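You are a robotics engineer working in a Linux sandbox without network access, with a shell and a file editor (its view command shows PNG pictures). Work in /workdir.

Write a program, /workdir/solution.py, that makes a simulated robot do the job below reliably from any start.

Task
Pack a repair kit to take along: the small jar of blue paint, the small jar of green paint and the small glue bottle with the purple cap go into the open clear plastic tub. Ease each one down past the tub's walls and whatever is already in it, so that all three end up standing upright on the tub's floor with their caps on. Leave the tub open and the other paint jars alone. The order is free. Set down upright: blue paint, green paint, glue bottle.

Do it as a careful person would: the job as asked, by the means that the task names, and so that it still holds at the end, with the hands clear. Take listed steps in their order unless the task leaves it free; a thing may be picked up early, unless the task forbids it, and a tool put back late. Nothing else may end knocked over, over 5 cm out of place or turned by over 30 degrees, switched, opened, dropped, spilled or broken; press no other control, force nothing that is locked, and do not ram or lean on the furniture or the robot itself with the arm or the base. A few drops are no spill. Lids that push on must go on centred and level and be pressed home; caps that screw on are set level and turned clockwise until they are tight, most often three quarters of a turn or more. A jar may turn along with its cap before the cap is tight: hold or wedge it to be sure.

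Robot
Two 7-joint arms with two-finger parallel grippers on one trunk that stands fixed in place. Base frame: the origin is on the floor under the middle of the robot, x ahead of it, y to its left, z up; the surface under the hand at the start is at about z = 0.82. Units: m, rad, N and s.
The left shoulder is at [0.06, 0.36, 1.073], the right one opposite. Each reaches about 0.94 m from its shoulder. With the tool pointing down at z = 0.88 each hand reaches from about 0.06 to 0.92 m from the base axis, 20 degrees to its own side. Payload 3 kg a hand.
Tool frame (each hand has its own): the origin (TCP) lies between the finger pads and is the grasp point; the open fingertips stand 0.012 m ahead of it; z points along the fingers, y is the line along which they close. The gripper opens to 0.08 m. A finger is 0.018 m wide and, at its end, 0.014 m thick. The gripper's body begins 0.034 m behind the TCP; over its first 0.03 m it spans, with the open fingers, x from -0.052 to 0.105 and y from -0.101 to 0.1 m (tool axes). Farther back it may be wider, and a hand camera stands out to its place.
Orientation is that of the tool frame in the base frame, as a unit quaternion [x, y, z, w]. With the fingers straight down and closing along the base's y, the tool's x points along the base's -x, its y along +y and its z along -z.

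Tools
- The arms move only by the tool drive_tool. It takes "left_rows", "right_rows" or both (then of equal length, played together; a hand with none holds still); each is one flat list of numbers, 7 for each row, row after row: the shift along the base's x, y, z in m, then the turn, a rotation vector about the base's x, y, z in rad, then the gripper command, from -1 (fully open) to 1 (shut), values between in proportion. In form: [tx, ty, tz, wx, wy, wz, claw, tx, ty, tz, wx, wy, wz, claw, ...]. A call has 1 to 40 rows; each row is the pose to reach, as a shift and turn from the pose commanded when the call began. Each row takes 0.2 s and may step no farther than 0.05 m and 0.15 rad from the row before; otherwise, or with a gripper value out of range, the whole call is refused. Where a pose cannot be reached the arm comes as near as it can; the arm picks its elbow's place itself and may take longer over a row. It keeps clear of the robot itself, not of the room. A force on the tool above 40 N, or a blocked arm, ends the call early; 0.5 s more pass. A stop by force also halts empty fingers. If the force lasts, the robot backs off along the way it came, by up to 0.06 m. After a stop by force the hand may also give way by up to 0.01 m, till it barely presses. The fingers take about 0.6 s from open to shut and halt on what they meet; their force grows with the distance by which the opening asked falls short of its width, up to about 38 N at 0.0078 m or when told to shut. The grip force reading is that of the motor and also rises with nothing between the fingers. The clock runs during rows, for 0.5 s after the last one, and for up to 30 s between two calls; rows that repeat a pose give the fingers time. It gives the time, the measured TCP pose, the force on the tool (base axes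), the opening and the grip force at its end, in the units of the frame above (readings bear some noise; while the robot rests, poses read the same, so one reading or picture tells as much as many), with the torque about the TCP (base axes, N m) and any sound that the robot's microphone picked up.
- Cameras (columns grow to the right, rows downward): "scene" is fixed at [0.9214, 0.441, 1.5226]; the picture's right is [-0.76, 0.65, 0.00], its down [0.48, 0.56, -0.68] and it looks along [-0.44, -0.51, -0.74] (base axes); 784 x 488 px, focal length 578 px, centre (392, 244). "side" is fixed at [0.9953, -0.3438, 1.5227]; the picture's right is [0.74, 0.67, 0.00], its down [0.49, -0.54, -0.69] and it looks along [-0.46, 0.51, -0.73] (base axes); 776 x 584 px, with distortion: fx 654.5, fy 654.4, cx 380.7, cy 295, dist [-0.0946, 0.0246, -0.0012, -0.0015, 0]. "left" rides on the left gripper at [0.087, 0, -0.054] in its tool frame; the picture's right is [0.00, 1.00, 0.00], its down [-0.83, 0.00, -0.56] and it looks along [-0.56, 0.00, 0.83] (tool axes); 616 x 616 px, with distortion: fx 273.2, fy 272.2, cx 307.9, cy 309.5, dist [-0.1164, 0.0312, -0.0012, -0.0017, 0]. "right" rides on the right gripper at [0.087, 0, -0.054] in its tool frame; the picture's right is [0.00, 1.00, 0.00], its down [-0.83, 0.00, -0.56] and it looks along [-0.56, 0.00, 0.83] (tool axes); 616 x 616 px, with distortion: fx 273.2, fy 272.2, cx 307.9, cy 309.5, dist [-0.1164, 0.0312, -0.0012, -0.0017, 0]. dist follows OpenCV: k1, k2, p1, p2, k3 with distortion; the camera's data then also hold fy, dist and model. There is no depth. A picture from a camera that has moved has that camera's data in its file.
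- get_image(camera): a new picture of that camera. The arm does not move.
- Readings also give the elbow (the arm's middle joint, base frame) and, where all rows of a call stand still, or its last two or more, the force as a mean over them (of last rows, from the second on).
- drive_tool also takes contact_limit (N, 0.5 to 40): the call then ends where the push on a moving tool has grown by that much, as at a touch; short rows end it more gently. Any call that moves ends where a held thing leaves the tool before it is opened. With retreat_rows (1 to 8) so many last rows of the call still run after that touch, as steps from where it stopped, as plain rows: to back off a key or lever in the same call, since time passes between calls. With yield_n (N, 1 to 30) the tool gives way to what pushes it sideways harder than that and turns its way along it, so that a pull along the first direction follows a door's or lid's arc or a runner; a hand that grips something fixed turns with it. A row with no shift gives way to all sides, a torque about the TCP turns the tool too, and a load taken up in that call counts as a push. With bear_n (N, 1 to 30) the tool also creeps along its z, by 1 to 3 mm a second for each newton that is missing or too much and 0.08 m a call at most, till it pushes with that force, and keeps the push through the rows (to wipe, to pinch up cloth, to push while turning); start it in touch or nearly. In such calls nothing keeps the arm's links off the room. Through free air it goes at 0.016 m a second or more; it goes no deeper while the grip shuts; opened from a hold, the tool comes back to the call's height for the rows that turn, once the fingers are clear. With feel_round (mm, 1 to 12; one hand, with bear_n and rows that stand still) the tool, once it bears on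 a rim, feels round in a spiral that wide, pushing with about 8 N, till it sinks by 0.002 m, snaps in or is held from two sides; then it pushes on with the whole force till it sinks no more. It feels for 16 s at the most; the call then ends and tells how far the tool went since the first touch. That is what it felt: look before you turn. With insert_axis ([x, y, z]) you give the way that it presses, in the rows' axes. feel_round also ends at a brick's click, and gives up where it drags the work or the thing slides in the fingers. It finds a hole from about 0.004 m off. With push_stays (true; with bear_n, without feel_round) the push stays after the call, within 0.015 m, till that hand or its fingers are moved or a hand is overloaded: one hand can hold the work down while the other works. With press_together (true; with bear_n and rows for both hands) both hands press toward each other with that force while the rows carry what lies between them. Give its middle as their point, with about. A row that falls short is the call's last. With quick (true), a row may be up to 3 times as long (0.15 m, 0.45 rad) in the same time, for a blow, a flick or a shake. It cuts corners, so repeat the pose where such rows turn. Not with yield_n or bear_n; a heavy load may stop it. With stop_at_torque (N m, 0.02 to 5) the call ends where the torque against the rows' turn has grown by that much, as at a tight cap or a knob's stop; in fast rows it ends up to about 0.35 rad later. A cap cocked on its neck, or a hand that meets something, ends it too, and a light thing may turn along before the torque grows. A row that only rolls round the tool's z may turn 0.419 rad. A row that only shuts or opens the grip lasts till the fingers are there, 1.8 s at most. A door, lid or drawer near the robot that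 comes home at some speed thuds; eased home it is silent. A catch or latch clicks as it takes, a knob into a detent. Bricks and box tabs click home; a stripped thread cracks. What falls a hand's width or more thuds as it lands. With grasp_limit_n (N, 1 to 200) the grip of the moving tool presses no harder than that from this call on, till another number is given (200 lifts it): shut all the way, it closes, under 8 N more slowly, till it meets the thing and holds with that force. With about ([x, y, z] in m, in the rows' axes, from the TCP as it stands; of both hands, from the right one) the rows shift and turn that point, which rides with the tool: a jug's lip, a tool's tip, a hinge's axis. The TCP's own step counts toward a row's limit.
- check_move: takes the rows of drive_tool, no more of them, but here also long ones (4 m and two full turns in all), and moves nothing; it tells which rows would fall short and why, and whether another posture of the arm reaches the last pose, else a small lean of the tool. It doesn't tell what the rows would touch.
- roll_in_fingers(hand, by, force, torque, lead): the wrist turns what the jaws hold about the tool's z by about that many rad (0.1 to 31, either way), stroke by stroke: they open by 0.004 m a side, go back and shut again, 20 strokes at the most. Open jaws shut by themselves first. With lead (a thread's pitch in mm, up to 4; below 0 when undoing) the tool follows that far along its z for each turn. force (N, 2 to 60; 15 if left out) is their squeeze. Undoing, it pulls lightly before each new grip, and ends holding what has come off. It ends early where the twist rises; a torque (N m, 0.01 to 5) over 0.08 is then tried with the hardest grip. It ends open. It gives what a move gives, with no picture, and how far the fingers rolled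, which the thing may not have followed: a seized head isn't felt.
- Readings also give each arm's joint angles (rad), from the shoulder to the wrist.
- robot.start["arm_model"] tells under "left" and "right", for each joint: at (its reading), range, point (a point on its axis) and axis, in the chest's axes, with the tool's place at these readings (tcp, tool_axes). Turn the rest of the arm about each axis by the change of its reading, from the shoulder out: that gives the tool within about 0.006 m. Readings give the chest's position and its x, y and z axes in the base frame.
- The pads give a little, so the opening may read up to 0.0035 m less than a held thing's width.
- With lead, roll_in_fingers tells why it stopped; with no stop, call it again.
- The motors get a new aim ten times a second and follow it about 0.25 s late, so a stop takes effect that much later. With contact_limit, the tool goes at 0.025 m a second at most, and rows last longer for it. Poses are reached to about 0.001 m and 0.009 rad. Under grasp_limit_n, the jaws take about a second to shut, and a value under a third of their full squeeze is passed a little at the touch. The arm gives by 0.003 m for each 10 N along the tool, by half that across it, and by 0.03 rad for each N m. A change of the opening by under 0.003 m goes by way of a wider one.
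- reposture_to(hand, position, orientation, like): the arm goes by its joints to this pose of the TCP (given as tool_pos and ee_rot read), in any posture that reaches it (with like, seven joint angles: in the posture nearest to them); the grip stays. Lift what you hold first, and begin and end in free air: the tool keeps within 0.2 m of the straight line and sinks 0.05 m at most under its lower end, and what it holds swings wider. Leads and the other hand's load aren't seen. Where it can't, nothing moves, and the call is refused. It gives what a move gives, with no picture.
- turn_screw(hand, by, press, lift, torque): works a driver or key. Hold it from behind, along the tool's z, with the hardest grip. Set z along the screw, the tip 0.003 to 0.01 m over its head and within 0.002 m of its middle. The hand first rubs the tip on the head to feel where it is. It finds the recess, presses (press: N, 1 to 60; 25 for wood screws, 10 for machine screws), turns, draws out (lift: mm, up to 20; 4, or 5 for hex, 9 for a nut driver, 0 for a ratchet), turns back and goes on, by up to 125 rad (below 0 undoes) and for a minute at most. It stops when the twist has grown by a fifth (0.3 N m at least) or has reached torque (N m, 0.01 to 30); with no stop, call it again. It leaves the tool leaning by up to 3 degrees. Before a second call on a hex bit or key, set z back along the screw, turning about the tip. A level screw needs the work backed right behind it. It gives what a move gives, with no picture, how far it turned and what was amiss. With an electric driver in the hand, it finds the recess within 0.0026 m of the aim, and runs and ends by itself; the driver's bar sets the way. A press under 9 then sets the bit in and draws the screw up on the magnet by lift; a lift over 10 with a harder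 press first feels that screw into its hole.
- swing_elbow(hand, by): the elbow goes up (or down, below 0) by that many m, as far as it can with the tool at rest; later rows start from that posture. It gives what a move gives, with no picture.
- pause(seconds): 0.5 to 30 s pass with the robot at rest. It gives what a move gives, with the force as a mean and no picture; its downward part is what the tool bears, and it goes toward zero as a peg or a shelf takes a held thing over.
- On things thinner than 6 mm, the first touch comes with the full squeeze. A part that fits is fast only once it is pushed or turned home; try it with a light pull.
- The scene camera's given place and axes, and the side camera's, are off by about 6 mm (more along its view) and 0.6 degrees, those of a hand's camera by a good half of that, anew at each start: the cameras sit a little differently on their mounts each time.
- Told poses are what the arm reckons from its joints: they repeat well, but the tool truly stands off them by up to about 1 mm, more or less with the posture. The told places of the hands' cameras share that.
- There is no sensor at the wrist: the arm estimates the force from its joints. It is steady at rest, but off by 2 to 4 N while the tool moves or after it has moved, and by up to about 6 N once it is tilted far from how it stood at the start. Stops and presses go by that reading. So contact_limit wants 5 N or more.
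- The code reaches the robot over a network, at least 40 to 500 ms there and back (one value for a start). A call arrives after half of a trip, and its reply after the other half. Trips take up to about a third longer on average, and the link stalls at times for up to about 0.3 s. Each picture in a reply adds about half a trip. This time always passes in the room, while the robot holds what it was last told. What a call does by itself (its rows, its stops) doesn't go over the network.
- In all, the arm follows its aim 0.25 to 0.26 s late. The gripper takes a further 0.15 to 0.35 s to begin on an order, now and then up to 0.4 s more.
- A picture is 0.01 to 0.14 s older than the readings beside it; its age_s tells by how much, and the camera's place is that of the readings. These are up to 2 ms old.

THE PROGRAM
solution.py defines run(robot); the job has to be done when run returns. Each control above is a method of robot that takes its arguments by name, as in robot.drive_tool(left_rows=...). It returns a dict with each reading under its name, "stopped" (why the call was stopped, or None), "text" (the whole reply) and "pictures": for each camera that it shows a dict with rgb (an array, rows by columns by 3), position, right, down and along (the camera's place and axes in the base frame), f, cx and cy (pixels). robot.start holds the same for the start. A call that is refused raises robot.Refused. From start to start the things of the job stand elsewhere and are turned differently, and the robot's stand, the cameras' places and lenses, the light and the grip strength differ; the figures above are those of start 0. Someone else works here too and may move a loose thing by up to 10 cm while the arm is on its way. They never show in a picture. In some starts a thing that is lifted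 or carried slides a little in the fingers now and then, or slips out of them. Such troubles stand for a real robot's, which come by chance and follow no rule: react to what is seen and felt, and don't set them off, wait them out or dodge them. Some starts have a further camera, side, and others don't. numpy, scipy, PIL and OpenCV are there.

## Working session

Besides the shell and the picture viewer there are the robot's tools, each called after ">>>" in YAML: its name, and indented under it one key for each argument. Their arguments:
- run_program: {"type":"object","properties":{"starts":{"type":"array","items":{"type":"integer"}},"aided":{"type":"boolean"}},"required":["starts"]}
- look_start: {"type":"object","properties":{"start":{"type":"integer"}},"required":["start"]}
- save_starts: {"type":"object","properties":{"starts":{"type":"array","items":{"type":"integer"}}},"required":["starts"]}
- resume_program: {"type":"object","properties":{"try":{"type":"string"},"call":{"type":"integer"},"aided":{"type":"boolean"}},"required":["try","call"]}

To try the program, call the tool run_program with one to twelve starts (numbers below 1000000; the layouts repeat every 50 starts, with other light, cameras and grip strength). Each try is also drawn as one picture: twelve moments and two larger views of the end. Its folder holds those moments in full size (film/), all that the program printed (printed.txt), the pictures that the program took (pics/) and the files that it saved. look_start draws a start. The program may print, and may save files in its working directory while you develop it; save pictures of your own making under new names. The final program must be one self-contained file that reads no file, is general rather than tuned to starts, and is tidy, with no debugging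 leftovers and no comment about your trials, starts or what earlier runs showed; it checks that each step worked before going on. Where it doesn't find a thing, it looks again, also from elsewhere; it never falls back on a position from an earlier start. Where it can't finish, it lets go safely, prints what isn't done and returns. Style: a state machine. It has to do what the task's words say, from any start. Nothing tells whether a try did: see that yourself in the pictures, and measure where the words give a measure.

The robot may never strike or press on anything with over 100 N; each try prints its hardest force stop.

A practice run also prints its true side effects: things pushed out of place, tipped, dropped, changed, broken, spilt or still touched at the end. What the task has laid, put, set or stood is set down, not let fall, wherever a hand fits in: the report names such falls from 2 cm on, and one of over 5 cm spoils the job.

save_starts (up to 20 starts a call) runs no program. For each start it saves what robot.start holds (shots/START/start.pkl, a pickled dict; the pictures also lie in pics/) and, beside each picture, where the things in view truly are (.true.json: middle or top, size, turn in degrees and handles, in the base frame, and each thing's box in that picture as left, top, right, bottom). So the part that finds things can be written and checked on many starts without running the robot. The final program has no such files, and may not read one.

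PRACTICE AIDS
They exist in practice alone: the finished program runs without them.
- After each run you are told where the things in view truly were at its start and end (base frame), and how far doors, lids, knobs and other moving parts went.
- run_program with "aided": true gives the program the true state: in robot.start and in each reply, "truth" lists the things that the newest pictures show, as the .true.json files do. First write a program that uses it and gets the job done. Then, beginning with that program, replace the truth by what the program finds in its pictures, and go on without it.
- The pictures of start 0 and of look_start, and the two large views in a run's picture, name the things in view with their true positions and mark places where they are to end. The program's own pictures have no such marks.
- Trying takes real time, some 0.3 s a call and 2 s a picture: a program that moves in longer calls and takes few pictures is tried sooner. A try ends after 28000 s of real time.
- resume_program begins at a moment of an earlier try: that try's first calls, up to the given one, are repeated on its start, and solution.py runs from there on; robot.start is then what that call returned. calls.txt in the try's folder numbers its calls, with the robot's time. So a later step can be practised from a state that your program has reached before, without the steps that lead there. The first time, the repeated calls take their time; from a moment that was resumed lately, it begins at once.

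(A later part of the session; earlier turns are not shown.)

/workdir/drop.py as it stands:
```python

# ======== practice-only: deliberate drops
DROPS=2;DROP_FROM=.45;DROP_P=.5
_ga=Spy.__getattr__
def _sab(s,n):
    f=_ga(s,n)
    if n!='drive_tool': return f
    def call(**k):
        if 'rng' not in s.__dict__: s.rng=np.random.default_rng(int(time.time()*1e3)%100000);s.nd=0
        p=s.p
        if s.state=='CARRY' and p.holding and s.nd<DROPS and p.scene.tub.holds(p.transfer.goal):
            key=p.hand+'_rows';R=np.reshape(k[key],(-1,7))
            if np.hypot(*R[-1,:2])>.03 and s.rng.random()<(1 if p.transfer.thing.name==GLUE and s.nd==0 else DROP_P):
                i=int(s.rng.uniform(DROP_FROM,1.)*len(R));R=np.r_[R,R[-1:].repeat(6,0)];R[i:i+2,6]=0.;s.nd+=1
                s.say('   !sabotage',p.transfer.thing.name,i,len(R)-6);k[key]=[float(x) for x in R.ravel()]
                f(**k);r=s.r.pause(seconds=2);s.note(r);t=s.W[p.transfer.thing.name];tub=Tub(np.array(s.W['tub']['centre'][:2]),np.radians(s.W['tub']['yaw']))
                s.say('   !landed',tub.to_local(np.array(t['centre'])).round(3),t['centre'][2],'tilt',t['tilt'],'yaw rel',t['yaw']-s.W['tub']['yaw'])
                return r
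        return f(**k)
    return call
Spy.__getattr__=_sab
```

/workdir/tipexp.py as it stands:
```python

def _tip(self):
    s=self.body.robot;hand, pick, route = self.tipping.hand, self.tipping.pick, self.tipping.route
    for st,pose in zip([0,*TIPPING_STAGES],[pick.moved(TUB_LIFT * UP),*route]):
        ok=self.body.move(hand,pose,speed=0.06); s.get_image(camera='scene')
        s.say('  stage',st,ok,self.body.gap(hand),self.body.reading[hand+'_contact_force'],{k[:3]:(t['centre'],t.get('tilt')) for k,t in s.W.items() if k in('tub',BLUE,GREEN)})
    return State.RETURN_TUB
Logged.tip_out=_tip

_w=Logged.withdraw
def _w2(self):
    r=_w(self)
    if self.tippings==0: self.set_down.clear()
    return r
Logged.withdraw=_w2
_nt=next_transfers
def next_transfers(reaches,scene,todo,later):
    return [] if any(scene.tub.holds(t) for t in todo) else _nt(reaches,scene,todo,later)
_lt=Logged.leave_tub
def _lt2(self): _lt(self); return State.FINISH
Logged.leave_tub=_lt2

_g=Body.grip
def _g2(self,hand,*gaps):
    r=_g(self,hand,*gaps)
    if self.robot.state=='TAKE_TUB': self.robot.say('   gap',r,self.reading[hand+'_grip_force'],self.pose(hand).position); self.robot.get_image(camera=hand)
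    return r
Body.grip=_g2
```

```bash
cd /workdir && cat mk.sh && wc -l src/*.py harness.py drop.py tipexp.py && ls runs
```

```text
#!/bin/sh
cd /workdir; cat src/[a-f]_*.py $@ > solution.py; python3 -c "import solution"
  117 src/a_head.py
  194 src/b_camera.py
  298 src/c_sight.py
  440 src/d_plan.py
  101 src/e_body.py
  419 src/f_job.py
   56 harness.py
   21 drop.py
   28 tipexp.py
 1674 total
003_start0
004_start0
004_start1
004_start12
005_start1
006_start0
006_start6
007_start1
007_start10
007_start11
007_start12
007_start13
007_start2
007_start3
007_start4
007_start5
007_start7
007_start8
007_start9
008_start10
008_start5
008_start8
008_start9
009_start1
009_start10
009_start8
010_start0
010_start10
010_start5
010_start8
011_start0
011_start1
011_start10
011_start11
011_start12
011_start2
011_start3
011_start4
011_start5
011_start6
011_start7
011_start9
012_start0
013_start13
013_start14
013_start15
013_start16
013_start17
013_start18
013_start19
013_start20
013_start21
013_start22
013_start23
013_start24
014_start16
014_start2
014_start25
014_start26
014_start27
014_start28
014_start29
014_start7
015_start2
016_start2
017_start0
018_start0
019_start2
020_start2
021_start2
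022_start12
022_start16
023_start16
```

```bash
cd /workdir && cat src/a_head.py src/b_camera.py
```

```text
"""Pack the blue paint, the green paint and the glue bottle upright into the clear tub.

The hand cameras are calibrated on the bench's grain, and the things and the tub are found by fitting their outlines.
A state machine then moves one thing at a time, and looks or feels after each step whether it worked.
"""
import copy
import itertools
from dataclasses import dataclass, replace
from enum import Enum, auto
from functools import cached_property

import cv2
import numpy as np
from scipy.optimize import least_squares
from scipy.spatial.transform import Rotation

UP = np.array([0.0, 0.0, 1.0])
HANDS = ("left", "right")
SIDE = {"left": 1.0, "right": -1.0}

BENCH_Z = 0.82
BENCH_AREA = ((0.50, 1.04), (-0.55, 0.60))      # the part of the bench that is searched

RIM_Z = BENCH_Z + 0.061
FLOOR_Z = BENCH_Z + 0.004
RIM_OUTER = (0.0805, 0.0447, 0.024)             # half length, half width, corner radius
RIM_INNER = (0.075, 0.0392, 0.018)
FLAT_FLOOR = (0.067, 0.031, 0.012)
WALL_TAPER = 0.07


@dataclass(frozen=True)
class Shape:
    """A round thing with a cap; heights count from its foot."""
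    radius: float
    shoulder: float
    cap_radius: float
    cap_middle: float
    height: float
    grip_at: float
    parts: tuple        # the cap and the body's coloured band as they show: from, to, radius
    tones: tuple        # how these two look


JAR = Shape(radius=0.017, shoulder=0.039, cap_radius=0.016, cap_middle=0.0475, height=0.053, grip_at=0.048,
            parts=((0.042, 0.0525, 0.0156), (0.002, 0.035, 0.016)), tones=("black", "not wood"))
BOTTLE = Shape(radius=0.0135, shoulder=0.053, cap_radius=0.010, cap_middle=0.072, height=0.088, grip_at=0.066,
               parts=((0.056, 0.0877, 0.0098), (0.007, 0.045, 0.0135)), tones=("purple", "purple"))
BLUE, GREEN, GLUE, OTHER = "blue paint", "green paint", "glue bottle", "other paint"
KIT = (BLUE, GREEN, GLUE)
SHAPES = {BLUE: JAR, GREEN: JAR, GLUE: BOTTLE, OTHER: JAR}


@dataclass(frozen=True, eq=False)
class Thing:
    name: str
    foot: np.ndarray
    axis: np.ndarray

    @property
    def shape(self):
        return SHAPES[self.name]

    @property
    def tilt(self):
        return float(np.arccos(np.clip(self.axis[2], -1, 1)))

    @property
    def heading(self):
        return float(np.arctan2(self.axis[1], self.axis[0]))

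    @property
    def upright(self):
        return self.tilt < 0.15

    @property
    def middle(self):
        return self.at(self.shape.height / 2)

    def at(self, height):
        return self.foot + height * self.axis


@dataclass(frozen=True, eq=False)
class Tub:
    centre: np.ndarray
    yaw: float

    def to_local(self, points):
        c, s = np.cos(self.yaw), np.sin(self.yaw)
        return (np.asarray(points)[..., :2] - self.centre) @ np.array([[c, -s], [s, c]])

    def to_base(self, local, z):
        c, s = np.cos(self.yaw), np.sin(self.yaw)
        flat = self.centre + np.asarray(local, float) @ np.array([[c, s], [-s, c]])
        return np.concatenate([flat, np.full_like(flat[..., :1], z)], axis=-1)

    def outside(self, points, outline):
        """Signed level distance from one of the tub's rounded outlines."""
        over = np.abs(self.to_local(points)) - (np.array(outline[:2]) - outline[2])
        return corner_distance(over[..., 0], over[..., 1]) - outline[2]

    def holds(self, thing):
        return self.outside(thing.middle, RIM_INNER) < 0

    def offset_from(self, other):
        turn = abs(np.sin(self.yaw - other.yaw))
        return np.linalg.norm(self.centre - other.centre) + 0.05 * turn


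def corner_distance(a, b):
    """Signed distance from the region where both a and b are negative."""
    return np.hypot(np.maximum(a, 0), np.maximum(b, 0)) + np.minimum(np.maximum(a, b), 0)


def direction(tilt, heading):
    return np.stack([np.sin(tilt) * np.cos(heading), np.sin(tilt) * np.sin(heading), np.cos(tilt)], axis=-1)


# ---------------------------------------------------------------- cameras

class View:
    """One picture with its camera model; `mount` corrects the told camera pose in the camera's own axes."""

    def __init__(self, picture, mount=None, blind=None):
        self.picture = picture
        self.rgb = np.ascontiguousarray(picture["rgb"]).astype(np.float32)
        self.focal = np.array([picture["f"], picture.get("fy", picture["f"])])
        self.centre = np.array([picture["cx"], picture["cy"]])
        self.dist = np.array(picture.get("dist", np.zeros(5)), float)
        self.free = np.ones(self.rgb.shape[:2], np.float32) if blind is None else 1.0 - blind.astype(np.float32)
        self.set_mount(np.zeros(6) if mount is None else mount)

    def set_mount(self, mount):
        told = np.stack([self.picture[k] for k in ("right", "down", "along")], axis=1)
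        self.origin = np.asarray(self.picture["position"]) + told @ mount[:3]
        self.axes = told @ Rotation.from_rotvec(mount[3:]).as_matrix()

    def project(self, points):
        """Pixels of points in the base frame; those far outside the field of view land off the picture."""
        local = (np.asarray(points) - self.origin) @ self.axes
        depth = np.maximum(local[..., 2], 1e-4)
        x, y = local[..., 0] / depth, local[..., 1] / depth
        k1, k2, p1, p2, k3 = self.dist
        r2 = np.minimum(x * x + y * y, 4.0)
        gain = 1 + r2 * (k1 + r2 * (k2 + r2 * k3))
        x, y = np.clip(x, -4, 4), np.clip(y, -4, 4)
        bent = np.stack([x * gain + 2 * p1 * x * y + p2 * (r2 + 2 * x * x),
                         y * gain + p1 * (r2 + 2 * y * y) + 2 * p2 * x * y], axis=-1)
        return np.where(local[..., 2:] > 1e-3, self.centre + self.focal * bent, -1e3)

    def rays(self, pixels):
        matrix = np.array([[self.focal[0], 0, self.centre[0]], [0, self.focal[1], self.centre[1]], [0, 0, 1]])
        flat = cv2.undistortPointsIter(np.asarray(pixels, float).reshape(-1, 1, 2), matrix, self.dist, None, None,
                                       (cv2.TERM_CRITERIA_COUNT, 20, 0))[:, 0]
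        return np.c_[flat, np.ones(len(flat))] @ self.axes.T

    def on_level(self, pixels, z):
        """Where the rays through these pixels meet the level plane at height z."""
        rays = self.rays(pixels)
        return self.origin + rays * ((z - self.origin[2]) / np.minimum(rays[:, 2:], -1e-3))

    def read(self, image, pixels):
        """Values of `image` at the pixels (an array of rows by columns by 2), and how much each is in view."""
        pixels = pixels.astype(np.float32)
        values = cv2.remap(image, pixels, None, cv2.INTER_LINEAR, borderMode=cv2.BORDER_REPLICATE)
        return values, cv2.remap(self.free, pixels, None, cv2.INTER_LINEAR, borderValue=0)

    def sample(self, image, points):
        return self.read(image, self.project(points))

    def faces(self, point):
        """Whether the point is seen from above, well inside the picture and clear of the hand."""
        sight = self.origin - point
        around = point + 0.03 * direction(np.full((1, 8), np.pi / 2), np.arange(8)[None] * np.pi / 4)
        return sight[2] > 0.6 * np.linalg.norm(sight) and self.sample(self.free, around)[1].min() > 0.99

    def without(self, things, slack=0.0):
        """This view with what the things cover left out; `slack` lengthens them past their feet."""
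        view = copy.copy(self)
        view.tones, view.free = self.tones, self.free.copy()
        for thing in things:
            outline = silhouettes(self.origin, thing.foot[None], thing.axis[None], -slack, thing.shape.height + 0.002,
                                  thing.shape.radius + 0.002)
            pixels = self.project(outline[0])
            if pixels.min() > -500:
                cv2.fillPoly(view.free, [np.int32(pixels)], 0.0)
        return view

    @cached_property
    def wood(self):
        """The bench's chroma and brightness in this picture: the middle of the warm colours on the bench."""
        values, seen = self.sample(self.rgb, level_grid(*BENCH_AREA, BENCH_Z, 0.004))
        values = values[seen > 0.99]
        tint = chroma(values)
        warm = (tint[:, 0] - tint[:, 1] > 0.3) & (values[:, 1] > 50)
        if warm.sum() < 50:
            return np.array([0.2, -0.35]), 150.0
        return np.median(tint[warm], axis=0), float(np.median(values[warm, 1]))

    @cached_property
    def tones(self):
        """For each look that tells things apart: how much each pixel has it."""
        tint, light = self.wood
        rgb = blur(self.rgb, 0.7)
        high, low, hue = rgb.max(axis=-1), rgb.min(axis=-1), chroma(rgb)
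        purple = ramp(hue.min(axis=-1), 0.05, 0.45)
        return {"black": np.clip(0.47 - np.log((2.5 * high - 1.5 * low + 1) / light), 0, 1.67) / 0.75 * (1 - purple),
                "purple": purple,
                "not wood": ramp(np.linalg.norm(hue - np.float32(tint), axis=-1), 0.15, 0.45),
                "pale": np.log(low + 15)}


def level_grid(x_range, y_range, z, step):
    x, y = np.meshgrid(np.arange(*x_range, step), np.arange(*y_range, step), indexing="ij")
    return np.stack([x, y, np.full_like(x, z)], axis=-1)


def blur(image, sigma):
    return cv2.GaussianBlur(image, (0, 0), sigma)


def ramp(values, zero_at, one_at):
    return np.clip((values - zero_at) / (one_at - zero_at), 0, 1)


def chroma(rgb):
    """Red over green and blue over green, as logarithms."""
    log = np.log(rgb + 6.0)
    return np.stack([log[..., 0] - log[..., 1], log[..., 2] - log[..., 1]], axis=-1)


def hand_mask(shape, gap):
    """The part of a hand camera's picture that the gripper's own body and fingers may cover."""
    mask = np.zeros(shape[:2], np.uint8)
    mask[490:] = 1
    inner = 2600 * gap / 2 - 22
    for side in (-1, 1):
        outline = np.array([[inner, 365], [inner + 100, 365], [inner + 240, 495], [inner + 20, 495], [inner, 470]])
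        cv2.fillPoly(mask, [np.int32(outline * [side, 1] + [shape[1] / 2, 0])], 1)
    return mask


def bench_texture(view, grid):
    """The wood grain on the grid, and where bare wood is seen."""
    tint, light = view.wood
    values, seen = view.sample(view.rgb, grid)
    smooth = blur(values, 1.5)
    bare = (np.linalg.norm(chroma(smooth) - tint, axis=-1) < 0.11) & (smooth[..., 1] > 0.55 * light) & (seen > 0.99)
    bare &= np.linalg.norm(grid - view.origin, axis=-1) < 1.9 * (view.origin[2] - BENCH_Z)
    grey = np.log(values.sum(axis=-1) + 10)
    return np.clip(blur(grey, 1.0) - blur(grey, 5.0), -0.06, 0.06), bare


def match_patches(first, second, reach, half=20):
    """Patches of bare wood found in both textures: cell in the first, cell in the second, 2x2 weight."""
    (grain_a, bare_a), (grain_b, bare_b) = first, second
    usable = cv2.erode((bare_a & bare_b).astype(np.uint8), np.ones((2 * half + 7,) * 2, np.uint8), borderValue=0)
    edge = half + reach
    for i in range(edge, usable.shape[0] - edge - 1, 14):
        for j in range(edge, usable.shape[1] - edge - 1, 14):
            if not usable[i, j]:
                continue
            score = cv2.matchTemplate(grain_b[i - edge:i + edge + 1, j - edge:j + edge + 1],
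                                      grain_a[i - half:i + half + 1, j - half:j + half + 1], cv2.TM_CCOEFF_NORMED)
            a, b = np.unravel_index(score.argmax(), score.shape)
            if score[a, b] < 0.6 or min(a, b) == 0 or max(a, b) == 2 * reach:
                continue
            s = score[a - 1:a + 2, b - 1:b + 2].astype(float)
            mixed = (s[2, 2] + s[0, 0] - s[2, 0] - s[0, 2]) / 4
            curve = -np.array([[s[2, 1] + s[0, 1] - 2 * s[1, 1], mixed], [mixed, s[1, 2] + s[1, 0] - 2 * s[1, 1]]])
            size, turn = np.linalg.eigh(curve)
            if size[0] < 1e-4:
                continue
            shift = np.array([a, b]) - reach + np.linalg.solve(curve, [s[2, 1] - s[0, 1], s[1, 2] - s[1, 0]]) / 2
            weight = np.where(size > 0.015, np.sqrt(np.minimum(size, 0.15) / 0.15), 0.0)
            yield np.array([i, j], float), np.array([i, j]) + shift, weight[:, None] * turn.T


def calibrate_mount(views):
    """The mount correction under which the bench's grain lies at the same place in all views of one hand."""
    step = 0.001
    middle = np.mean([view.origin for view in views], axis=0)
    grid = level_grid((0.45, 1.0), (middle[1] - 0.35, middle[1] + 0.35), BENCH_Z, step)
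    spread = np.array([0.003] * 3 + [0.006] * 3)
    mount, count, error = np.zeros(6), 0, np.inf
    for reach in (14, 6, 4):
        textures = [bench_texture(view, grid) for view in views]
        links = []
        for a, b in itertools.combinations(range(len(views)), 2):
            found = list(match_patches(textures[a], textures[b], reach))
            if found:
                cells_a, cells_b, weights = map(np.array, zip(*found))
                pixels = [views[k].project(grid[0, 0] + step * np.c_[cells, np.zeros(len(cells))])
                          for k, cells in ((a, cells_a), (b, cells_b))]
                links.append((a, b, *pixels, weights))
        if not links:
            break

        def misfit(scaled):
            for view in views:
                view.set_mount(scaled * spread)
            gaps = [np.einsum("nij,nj->ni", w, (views[a].on_level(pa, BENCH_Z) - views[b].on_level(pb, BENCH_Z))[:, :2])
                    for a, b, pa, pb, w in links]
            return np.r_[np.concatenate(gaps).ravel() / (reach * 1e-4), scaled]

        fit = least_squares(misfit, mount / spread, loss="soft_l1")
        mount = fit.x * spread
        gaps = np.abs(misfit(fit.x)[:-6]) * reach * 1e-4
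        count, error = len(gaps) // 2, float(np.median(gaps[gaps > 0]))
    return mount, count, error
```

```bash
cd /workdir && cat src/f_job.py
```

```text
# ---------------------------------------------------------------- the job

# Poses of the left hand (x, y, z, yaw and lean in degrees) for pictures of the bench; the right hand mirrors them.
CALIBRATION_POSES = ((0.62, 0.20, 1.08, 0, 0), (0.70, 0.20, 1.02, -60, 0), (0.74, 0.20, 0.98, 0, -15),
                     (0.70, 0.22, 1.03, 60, 0), (0.64, 0.20, 0.97, 10, 0))
SEARCH_POSES = (((0.70, 0.30, 1.06, 0, 0), (0.73, 0.17, 1.05, -35, 0)),
                ((0.66, 0.40, 1.12, 20, 0), (0.72, 0.16, 1.10, -70, 0), (0.60, 0.18, 1.04, 0, 0)),
                ((0.74, 0.36, 1.02, -20, 0), (0.78, 0.22, 1.03, 0, 10), (0.66, 0.16, 1.00, -50, 0)))
MOST_SEARCHES = 14
MOST_TRANSFERS = 26
MOST_UNPACKINGS = 4
MOST_TIPPINGS = 3
CLEAR_RIM = 0.5


class State(Enum):
    CALIBRATE = auto()
    SEARCH = auto()
    INSPECT = auto()
    PLAN = auto()
    APPROACH = auto()
    GRASP = auto()
    CARRY = auto()
    AIM = auto()
    FOLLOW_TUB = auto()
    LOWER = auto()
    PUT_ASIDE = auto()
    RELEASE = auto()
    WITHDRAW = auto()
    SHAKE_OFF = auto()
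    BACK_OFF = auto()
    TAKE_TUB = auto()
    TIP_OUT = auto()
    RETURN_TUB = auto()
    FINISH = auto()
    END = auto()


class Packer:
    """The state machine: each state is a method that does one step, checks it and names the next state."""

    def __init__(self, robot):
        self.body = Body(robot)
        self.scene = None
        self.transfer = None
        self.tipping = None
        self.holding = False
        self.set_down = set()       # names of the things that a hand has set down in the tub
        self.failed = []            # grasps that came to nothing
        self.searches = self.misses = self.transfers = self.setbacks = self.unpackings = self.tippings = 0

    def run(self):
        state = State.CALIBRATE
        while state is not State.END:
            state = self.step(state)

    def step(self, state):
        try:
            return getattr(self, state.name.lower())()
        except self.body.robot.Refused as refusal:
            print(f"The robot refused a call: {refusal}")
            if self.holding:
                return State.END if state is State.PUT_ASIDE else State.PUT_ASIDE
            return State.END if state is State.FINISH else State.FINISH

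    # ---- knowing the scene

    def survey(self, poses):
        views = {hand: [] for hand in HANDS}
        self.body.asked_gap = {hand: OPEN for hand in HANDS}
        for x, y, z, yaw, lean in poses:
            spots = {hand: Pose(np.array([x, y * side, z]), np.radians(yaw * side), np.radians(lean))
                     for hand, side in SIDE.items()}
            self.body.move_hands({hand: self.body.way_to(hand, spot) for hand, spot in spots.items()})
            for hand in HANDS:
                views[hand].append(self.body.look(hand))
        return views

    def take_stock(self, views):
        """Find everything anew; look again from elsewhere while something is missing."""
        tub = find_tub(views)
        if tub is not None:
            expected = self.scene.with_tub_at(tub).things if self.scene else ()
            fits = [refit(views, thing, tub, expected)[0] for thing in expected if thing.name in KIT]
            sure = [fit for fit in fits if fit]
            bench = BenchMap(views, tub, self.scene and self.scene.bench)
            self.scene = Scene(tub, (*sure, *find_things(views, tub, bench, sure)), bench)
            bench.account_for(self.scene.things)
            self.set_down &= {thing.name for thing in sure if self.stands_in_tub(thing)}
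            if all(self.scene.named(name) for name in KIT):
                self.misses = 0
                return State.INSPECT
        self.misses += 1
        if self.misses <= len(SEARCH_POSES):
            return State.SEARCH
        return State.FINISH if tub is None else State.INSPECT

    def confirm(self, view, around, needed=None):
        """Fit the things around a place to a new picture; False if one has gone, or another has come."""
        def shown(thing, pixels, radius):
            return pixels > 60 and view.faces(thing.middle) and np.linalg.norm((thing.middle - around)[:2]) < radius

        tub, things = self.scene.tub, []
        for thing in self.scene.things:
            fit, pixels = refit([view], thing, tub, self.scene.things)
            things.append(fit if thing is needed or shown(thing, pixels, 0.14) else thing)
        if None in things:
            return False
        for thing in find_things([view], tub, self.scene.bench, things):
            cap, _, pixels = evidence([view], thing, things)
            if cap > 0.65 and shown(thing, pixels, 0.08):
                return False
        self.scene = replace(self.scene, things=tuple(things))
        return True

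    def tub_moved(self, view):
        """Whether the picture shows that the tub has left its place, or that it has come from there into view."""
        tub = self.scene.tub
        clearness, pixels = rim_evidence([view], settle_tub([view], tub, (1, 0.4)))
        found = find_tub([view], [(middle - 0.13, middle + 0.13) for middle in tub.centre])
        if found is not None and found.offset_from(tub) > 0.015:
            if rim_evidence([view], found)[0] > max(clearness + 0.1, CLEAR_RIM):
                return True
        return pixels > 250 and clearness < 0.2

    def stands_in_tub(self, thing):
        return thing.upright and self.scene.tub.holds(thing)

    def look_down(self, hand, target, distance, turn=0.0):
        here = self.body.pose(hand)
        _, pose = viewpoint(self.body.reach[hand], target, distance, here.yaw + turn, here.lean)
        self.body.move(hand, *self.body.way_to(hand, pose), speed=0.15)
        return self.look(hand)

    def look(self, hand):
        view = self.body.look(hand)
        return view.without([self.held_thing()], self.transfer.slack) if self.holding else view

    # ---- the thing in the hand

    @property
    def hand(self):
        return self.transfer.grasp.hand

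    def held_thing(self):
        pose, grasp = self.body.pose(self.hand), self.transfer.grasp
        return Thing(self.transfer.thing.name, pose.position + pose.axes @ grasp.foot, pose.axes @ grasp.axis)

    def still_held(self):
        self.holding = self.body.gap(self.hand) > 2 * self.transfer.thing.shape.cap_radius - 0.006
        return self.holding

    def carry_height(self, transfer, start):
        """The TCP's height at which the thing clears everything on its way, even if it slides in the fingers."""
        grasp, place = transfer.grasp, transfer.place
        hang = max(grasp.pose.position[2] - transfer.thing.foot[2], place.position[2] - transfer.goal.foot[2], 0.02)
        if not transfer.thing.upright:
            hang = max(hang + 0.015, 0.04)
        return self.scene.top_along(start.position, place.position) + hang + transfer.slack + 0.01

    def hover(self, transfer):
        thing, pose = transfer.thing, transfer.grasp.pose
        top = thing.at(thing.shape.height)[2] + (0.0 if thing.upright else thing.shape.radius)
        return pose.at_height(max(top + 0.035, pose.position[2] + 0.04))

    def ready_for(self, hand, poses):
        """Take the other hand out of the way; True if the arm can follow the poses from here, or else from its rest."""
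        for resting_hands in ([other for other in HANDS if other != hand], HANDS):
            self.body.park(*resting_hands)
            if self.body.can_follow(hand, [*self.body.way_to(hand, poses[0]), *poses[1:]]):
                return True
        return False

    def take_on(self, options):
        """Make the first of the transfers that the arm can do the present one."""
        for transfer in options:
            pick, place = transfer.grasp.pose, transfer.place
            z = self.carry_height(transfer, pick)
            if any(transfer.grasp.resembles(grasp) for grasp in self.failed):
                continue
            if self.ready_for(transfer.grasp.hand, [pick, pick.at_height(z), place.at_height(z), place]):
                self.transfer, self.setbacks = transfer, 0
                return True
        return False

    def retarget(self, goals):
        """Choose among the goals a new one for the thing in the hand; False if none can be reached."""
        thing, grasp = self.transfer.thing, self.transfer.grasp
        options = [option for goal in goals for option in transfers(self.body.reach, self.scene, thing, [grasp], goal)]
        for option in sorted(options, key=lambda option: option.cost)[:6]:
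            z = self.carry_height(option, self.body.pose(self.hand))
            if self.body.can_follow(self.hand, [option.place.at_height(z), option.place]):
                self.transfer = option
                return True
        return False

    # ---- states

    def calibrate(self):
        views = self.survey(CALIBRATION_POSES)
        for hand in HANDS:
            self.body.mount[hand] = calibrate_mount(views[hand])[0]
        return self.take_stock(views["left"] + views["right"])

    def search(self):
        self.searches += 1
        if self.searches > MOST_SEARCHES:
            return State.FINISH
        views = self.survey(SEARCH_POSES[self.misses % len(SEARCH_POSES)])
        self.transfer = None
        return self.take_stock(views["left"] + views["right"])

    def inspect(self):
        """Look down into the tub: where exactly it stands, and whether all in it stands where it should."""
        target = self.scene.tub.to_base([0.0, 0.0], RIM_Z)
        costs = {hand: viewpoint(self.body.reach[hand], target, 0.19, self.body.pose(hand).yaw, 0.0)[0] for hand in HANDS}
        hand = self.hand if self.transfer and np.isfinite(costs[self.hand]) else min(costs, key=costs.get)
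        self.body.park(*(other for other in HANDS if other != hand))
        self.body.asked_gap[hand] = OPEN
        view = self.look_down(hand, target, 0.19)
        tub = settle_tub([view], self.scene.tub)
        if rim_evidence([view], tub)[0] < CLEAR_RIM or tub.offset_from(self.scene.tub) > 0.01:
            return State.SEARCH
        self.scene = replace(self.scene, tub=tub)
        return State.PLAN if self.confirm(view, target) else State.SEARCH

    def plan(self):
        """What has fallen into the tub comes first: pick it up, else clear its neighbours away, else tip it out."""
        self.transfers += 1
        if self.transfers > MOST_TRANSFERS:
            return State.FINISH
        reaches, scene = self.body.reach, self.scene
        inside = [thing for thing in scene.things if scene.tub.holds(thing)]
        fallen = [thing for thing in inside if thing.name not in self.set_down]
        todo = [thing for thing in map(scene.named, KIT) if thing and thing not in inside]
        if fallen and self.take_on(next_transfers(reaches, scene, fallen, todo)):
            return State.APPROACH
        if fallen and self.unpackings < MOST_UNPACKINGS:
            if self.take_on(unpacking_transfers(reaches, scene, [thing for thing in inside if thing not in fallen])):
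                self.unpackings += 1
                return State.APPROACH
        if fallen and self.tippings < MOST_TIPPINGS:
            for self.tipping in tippings(reaches, scene)[:10]:
                pick = self.tipping.pick
                if self.ready_for(self.tipping.hand, [pick, pick.moved(TUB_LIFT * UP), *self.tipping.route[:-1]]):
                    return State.TAKE_TUB
        return State.APPROACH if self.take_on(next_transfers(reaches, scene, todo, [])) else State.FINISH

    def approach(self):
        """Come over the thing and make sure that it, and all around it, is still there."""
        transfer, thing = self.transfer, self.transfer.thing
        if not self.body.move(self.hand, *self.body.way_to(self.hand, self.hover(transfer)), gap=transfer.grasp.opening):
            return State.BACK_OFF
        view = self.look(self.hand)
        if not self.confirm(view, thing.middle, thing):
            return State.BACK_OFF
        seen, grasp = self.scene.named(thing.name), transfer.grasp
        turn = 0.0 if thing.upright else wrapped(seen.heading - thing.heading)
        pose = replace(grasp.pose, yaw=grasp.pose.yaw + turn)
        grasp = replace(grasp, pose=replace(pose, position=seen.foot - pose.axes @ grasp.foot))
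        self.transfer = replace(transfer, thing=seen, grasp=grasp)
        return State.GRASP

    def grasp(self):
        grasp = self.transfer.grasp
        if not self.body.move(self.hand, self.hover(self.transfer), grasp.pose, speed=0.05, contact_limit=8):
            return State.BACK_OFF
        gap = self.body.grip(self.hand, *np.arange(grasp.opening - 0.005, grasp.width - 0.008, -0.005), SHUT)
        if not -0.004 < gap - grasp.width < 0.003:
            self.body.grip(self.hand, grasp.opening)
            return State.BACK_OFF
        self.holding = True
        self.scene = self.scene.without(self.transfer.thing)
        self.set_down.discard(self.transfer.thing.name)
        return State.CARRY

    def carry(self):
        here, place = self.body.pose(self.hand), self.transfer.place
        z = self.carry_height(self.transfer, here)
        for pose, speed in ((here.at_height(max(z, here.position[2])), 0.08), (place.at_height(z), 0.15)):
            arrived = self.body.move(self.hand, pose, speed=speed)
            if not self.still_held():
                return State.BACK_OFF
            if not arrived:
                return State.PUT_ASIDE
        return State.AIM

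    def aim(self):
        """A last look from over the goal, for things that have been moved meanwhile."""
        view = self.look(self.hand)
        if self.scene.tub.holds(self.transfer.goal) and self.tub_moved(view):
            return State.FOLLOW_TUB
        return State.LOWER

    def follow_tub(self):
        """Find the tub and what is in it again, with the thing in the hand."""
        self.setbacks += 1
        if self.setbacks > 3:
            return State.PUT_ASIDE
        old = self.scene.tub
        views = [self.look_down(self.hand, old.to_base([0.0, 0.0], RIM_Z), 0.28, turn) for turn in (0.5, -0.5)]
        tub = find_tub(views)
        if tub is not None:
            views.append(self.look_down(self.hand, tub.to_base([0.0, 0.0], RIM_Z), 0.19))
            tub = settle_tub(views[-1:], tub)
        if not self.still_held():
            return State.BACK_OFF
        if tub is None:
            return State.PUT_ASIDE
        self.scene = self.scene.with_tub_at(tub)
        goals = [Thing(self.transfer.thing.name, tub.to_base(slot, FLOOR_Z), UP) for slot in SLOTS]
        return State.CARRY if self.confirm(views[-1], goals[1].foot) and self.retarget(goals) else State.PUT_ASIDE

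    def lower(self):
        """Ease the thing down until it stands: at the planned height, or higher if it has slid in the fingers."""
        hand, place, above = self.hand, self.transfer.place, self.body.pose(self.hand)
        free = self.body.move(hand, place.moved((self.transfer.slack + 0.004) * UP), speed=0.05, contact_limit=8)
        for _ in range(5 if free else 0):
            before = self.body.pose(hand).position[2]
            self.body.move(hand, place.moved(-0.003 * UP), speed=0.012, contact_limit=6)
            z = self.body.pose(hand).position[2]
            if self.still_held() and (z < place.position[2] + 0.002 or before - z < 0.0015):
                return State.RELEASE
            if not self.holding:
                break
        if not self.still_held():
            return State.BACK_OFF
        self.body.move(hand, above, speed=0.06)
        return State.FOLLOW_TUB if self.scene.tub.holds(self.transfer.goal) else State.PUT_ASIDE

    def put_aside(self):
        """Set the thing in the hand down on a free part of the bench."""
        self.setbacks += 1
        thing, here = self.transfer.thing, self.body.pose(self.hand)
        spots = free_spots(self.scene, here.position, 12)
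        goals = [thing] * (self.setbacks < 5) + [Thing(thing.name, spot, UP) for spot in spots]
        if self.setbacks < 7 and self.retarget(goals):
            return State.CARRY
        self.body.move(self.hand, here.at_height(BENCH_Z + 0.02), speed=0.02, contact_limit=6)
        return State.RELEASE

    def release(self):
        self.body.grip(self.hand, self.transfer.release_gap)
        self.holding, self.setbacks = False, 0
        return State.WITHDRAW

    def withdraw(self):
        """Lift the open hand off the thing, and see that the thing stays behind and stands as it should."""
        hand, goal, low = self.hand, self.transfer.goal, self.body.pose(self.hand)
        before = self.look(hand)
        self.body.move(hand, low.moved(0.015 * UP), speed=0.05)
        if came_along(before, self.look(hand), goal) and self.setbacks < 4:
            self.body.move(hand, low, speed=0.05, contact_limit=8)
            return State.SHAKE_OFF
        self.body.move(hand, low.moved(0.04 * UP), speed=0.08)
        self.scene = self.scene.plus(goal)
        if self.scene.tub.holds(goal):
            self.set_down.add(goal.name)
            return State.INSPECT
        self.body.asked_gap[hand] = OPEN
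        return State.PLAN if self.confirm(self.look_down(hand, goal.middle, 0.2), goal.middle, goal) else State.SEARCH

    def shake_off(self):
        """Free a thing that clings to a pad: press it lightly on its support and twist the open hand."""
        self.setbacks += 1
        low = self.body.pose(self.hand)
        self.body.move(self.hand, low.moved(-0.002 * self.setbacks * UP), speed=0.02, contact_limit=8)
        pressed = self.body.pose(self.hand)
        self.body.move(self.hand, *(replace(pressed, yaw=pressed.yaw + turn) for turn in (0.2, -0.2, 0.0)), low, speed=0.1)
        return State.WITHDRAW

    def back_off(self):
        """Take the empty hand straight up, and let whatever it has lost come to rest."""
        self.holding = False
        self.failed.append(self.transfer.grasp)
        here = self.body.pose(self.hand)
        self.body.move(self.hand, here.at_height(max(here.position[2], TRAVEL_Z)), speed=0.08)
        return State.SEARCH

    def take_tub(self):
        hand, pick = self.tipping.hand, self.tipping.pick
        self.tippings += 1
        self.transfer = None
        if (self.body.move(hand, *self.body.way_to(hand, pick.moved(0.06 * UP)), gap=TUB_OPENING)
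                and self.body.move(hand, pick, speed=0.05, contact_limit=8)
                and 0.002 < self.body.grip(hand, 0.015, 0.01, 0.005, SHUT) < 0.011):
            return State.TIP_OUT
        return self.leave_tub()

    def tip_out(self):
        hand, pick, route = self.tipping.hand, self.tipping.pick, self.tipping.route
        if self.body.move(hand, pick.moved(TUB_LIFT * UP), route[0], speed=0.08):
            self.body.move(hand, *route[1:], speed=0.04)
        return State.RETURN_TUB

    def return_tub(self):
        hand, pick, here = self.tipping.hand, self.tipping.pick, self.body.pose(self.tipping.hand)
        above = pick.moved(TUB_LIFT * UP)
        self.body.move(hand, here.at_height(max(here.position[2], above.position[2])), above, speed=0.08)
        self.body.move(hand, pick.moved(-0.001 * UP), speed=0.04, contact_limit=6)
        return self.leave_tub()

    def leave_tub(self):
        hand = self.tipping.hand
        self.body.grip(hand, TUB_OPENING)
        self.body.move(hand, self.body.pose(hand).at_height(TRAVEL_Z), speed=0.06)
        return State.SEARCH

    def finish(self):
        self.body.park(*HANDS)
        undone = [name for name in KIT if name not in self.set_down]
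        print("Not set down upright in the tub: " + ", ".join(undone) if undone else "All three stand in the tub.")
        return State.END


def run(robot):
    Packer(robot).run()
```

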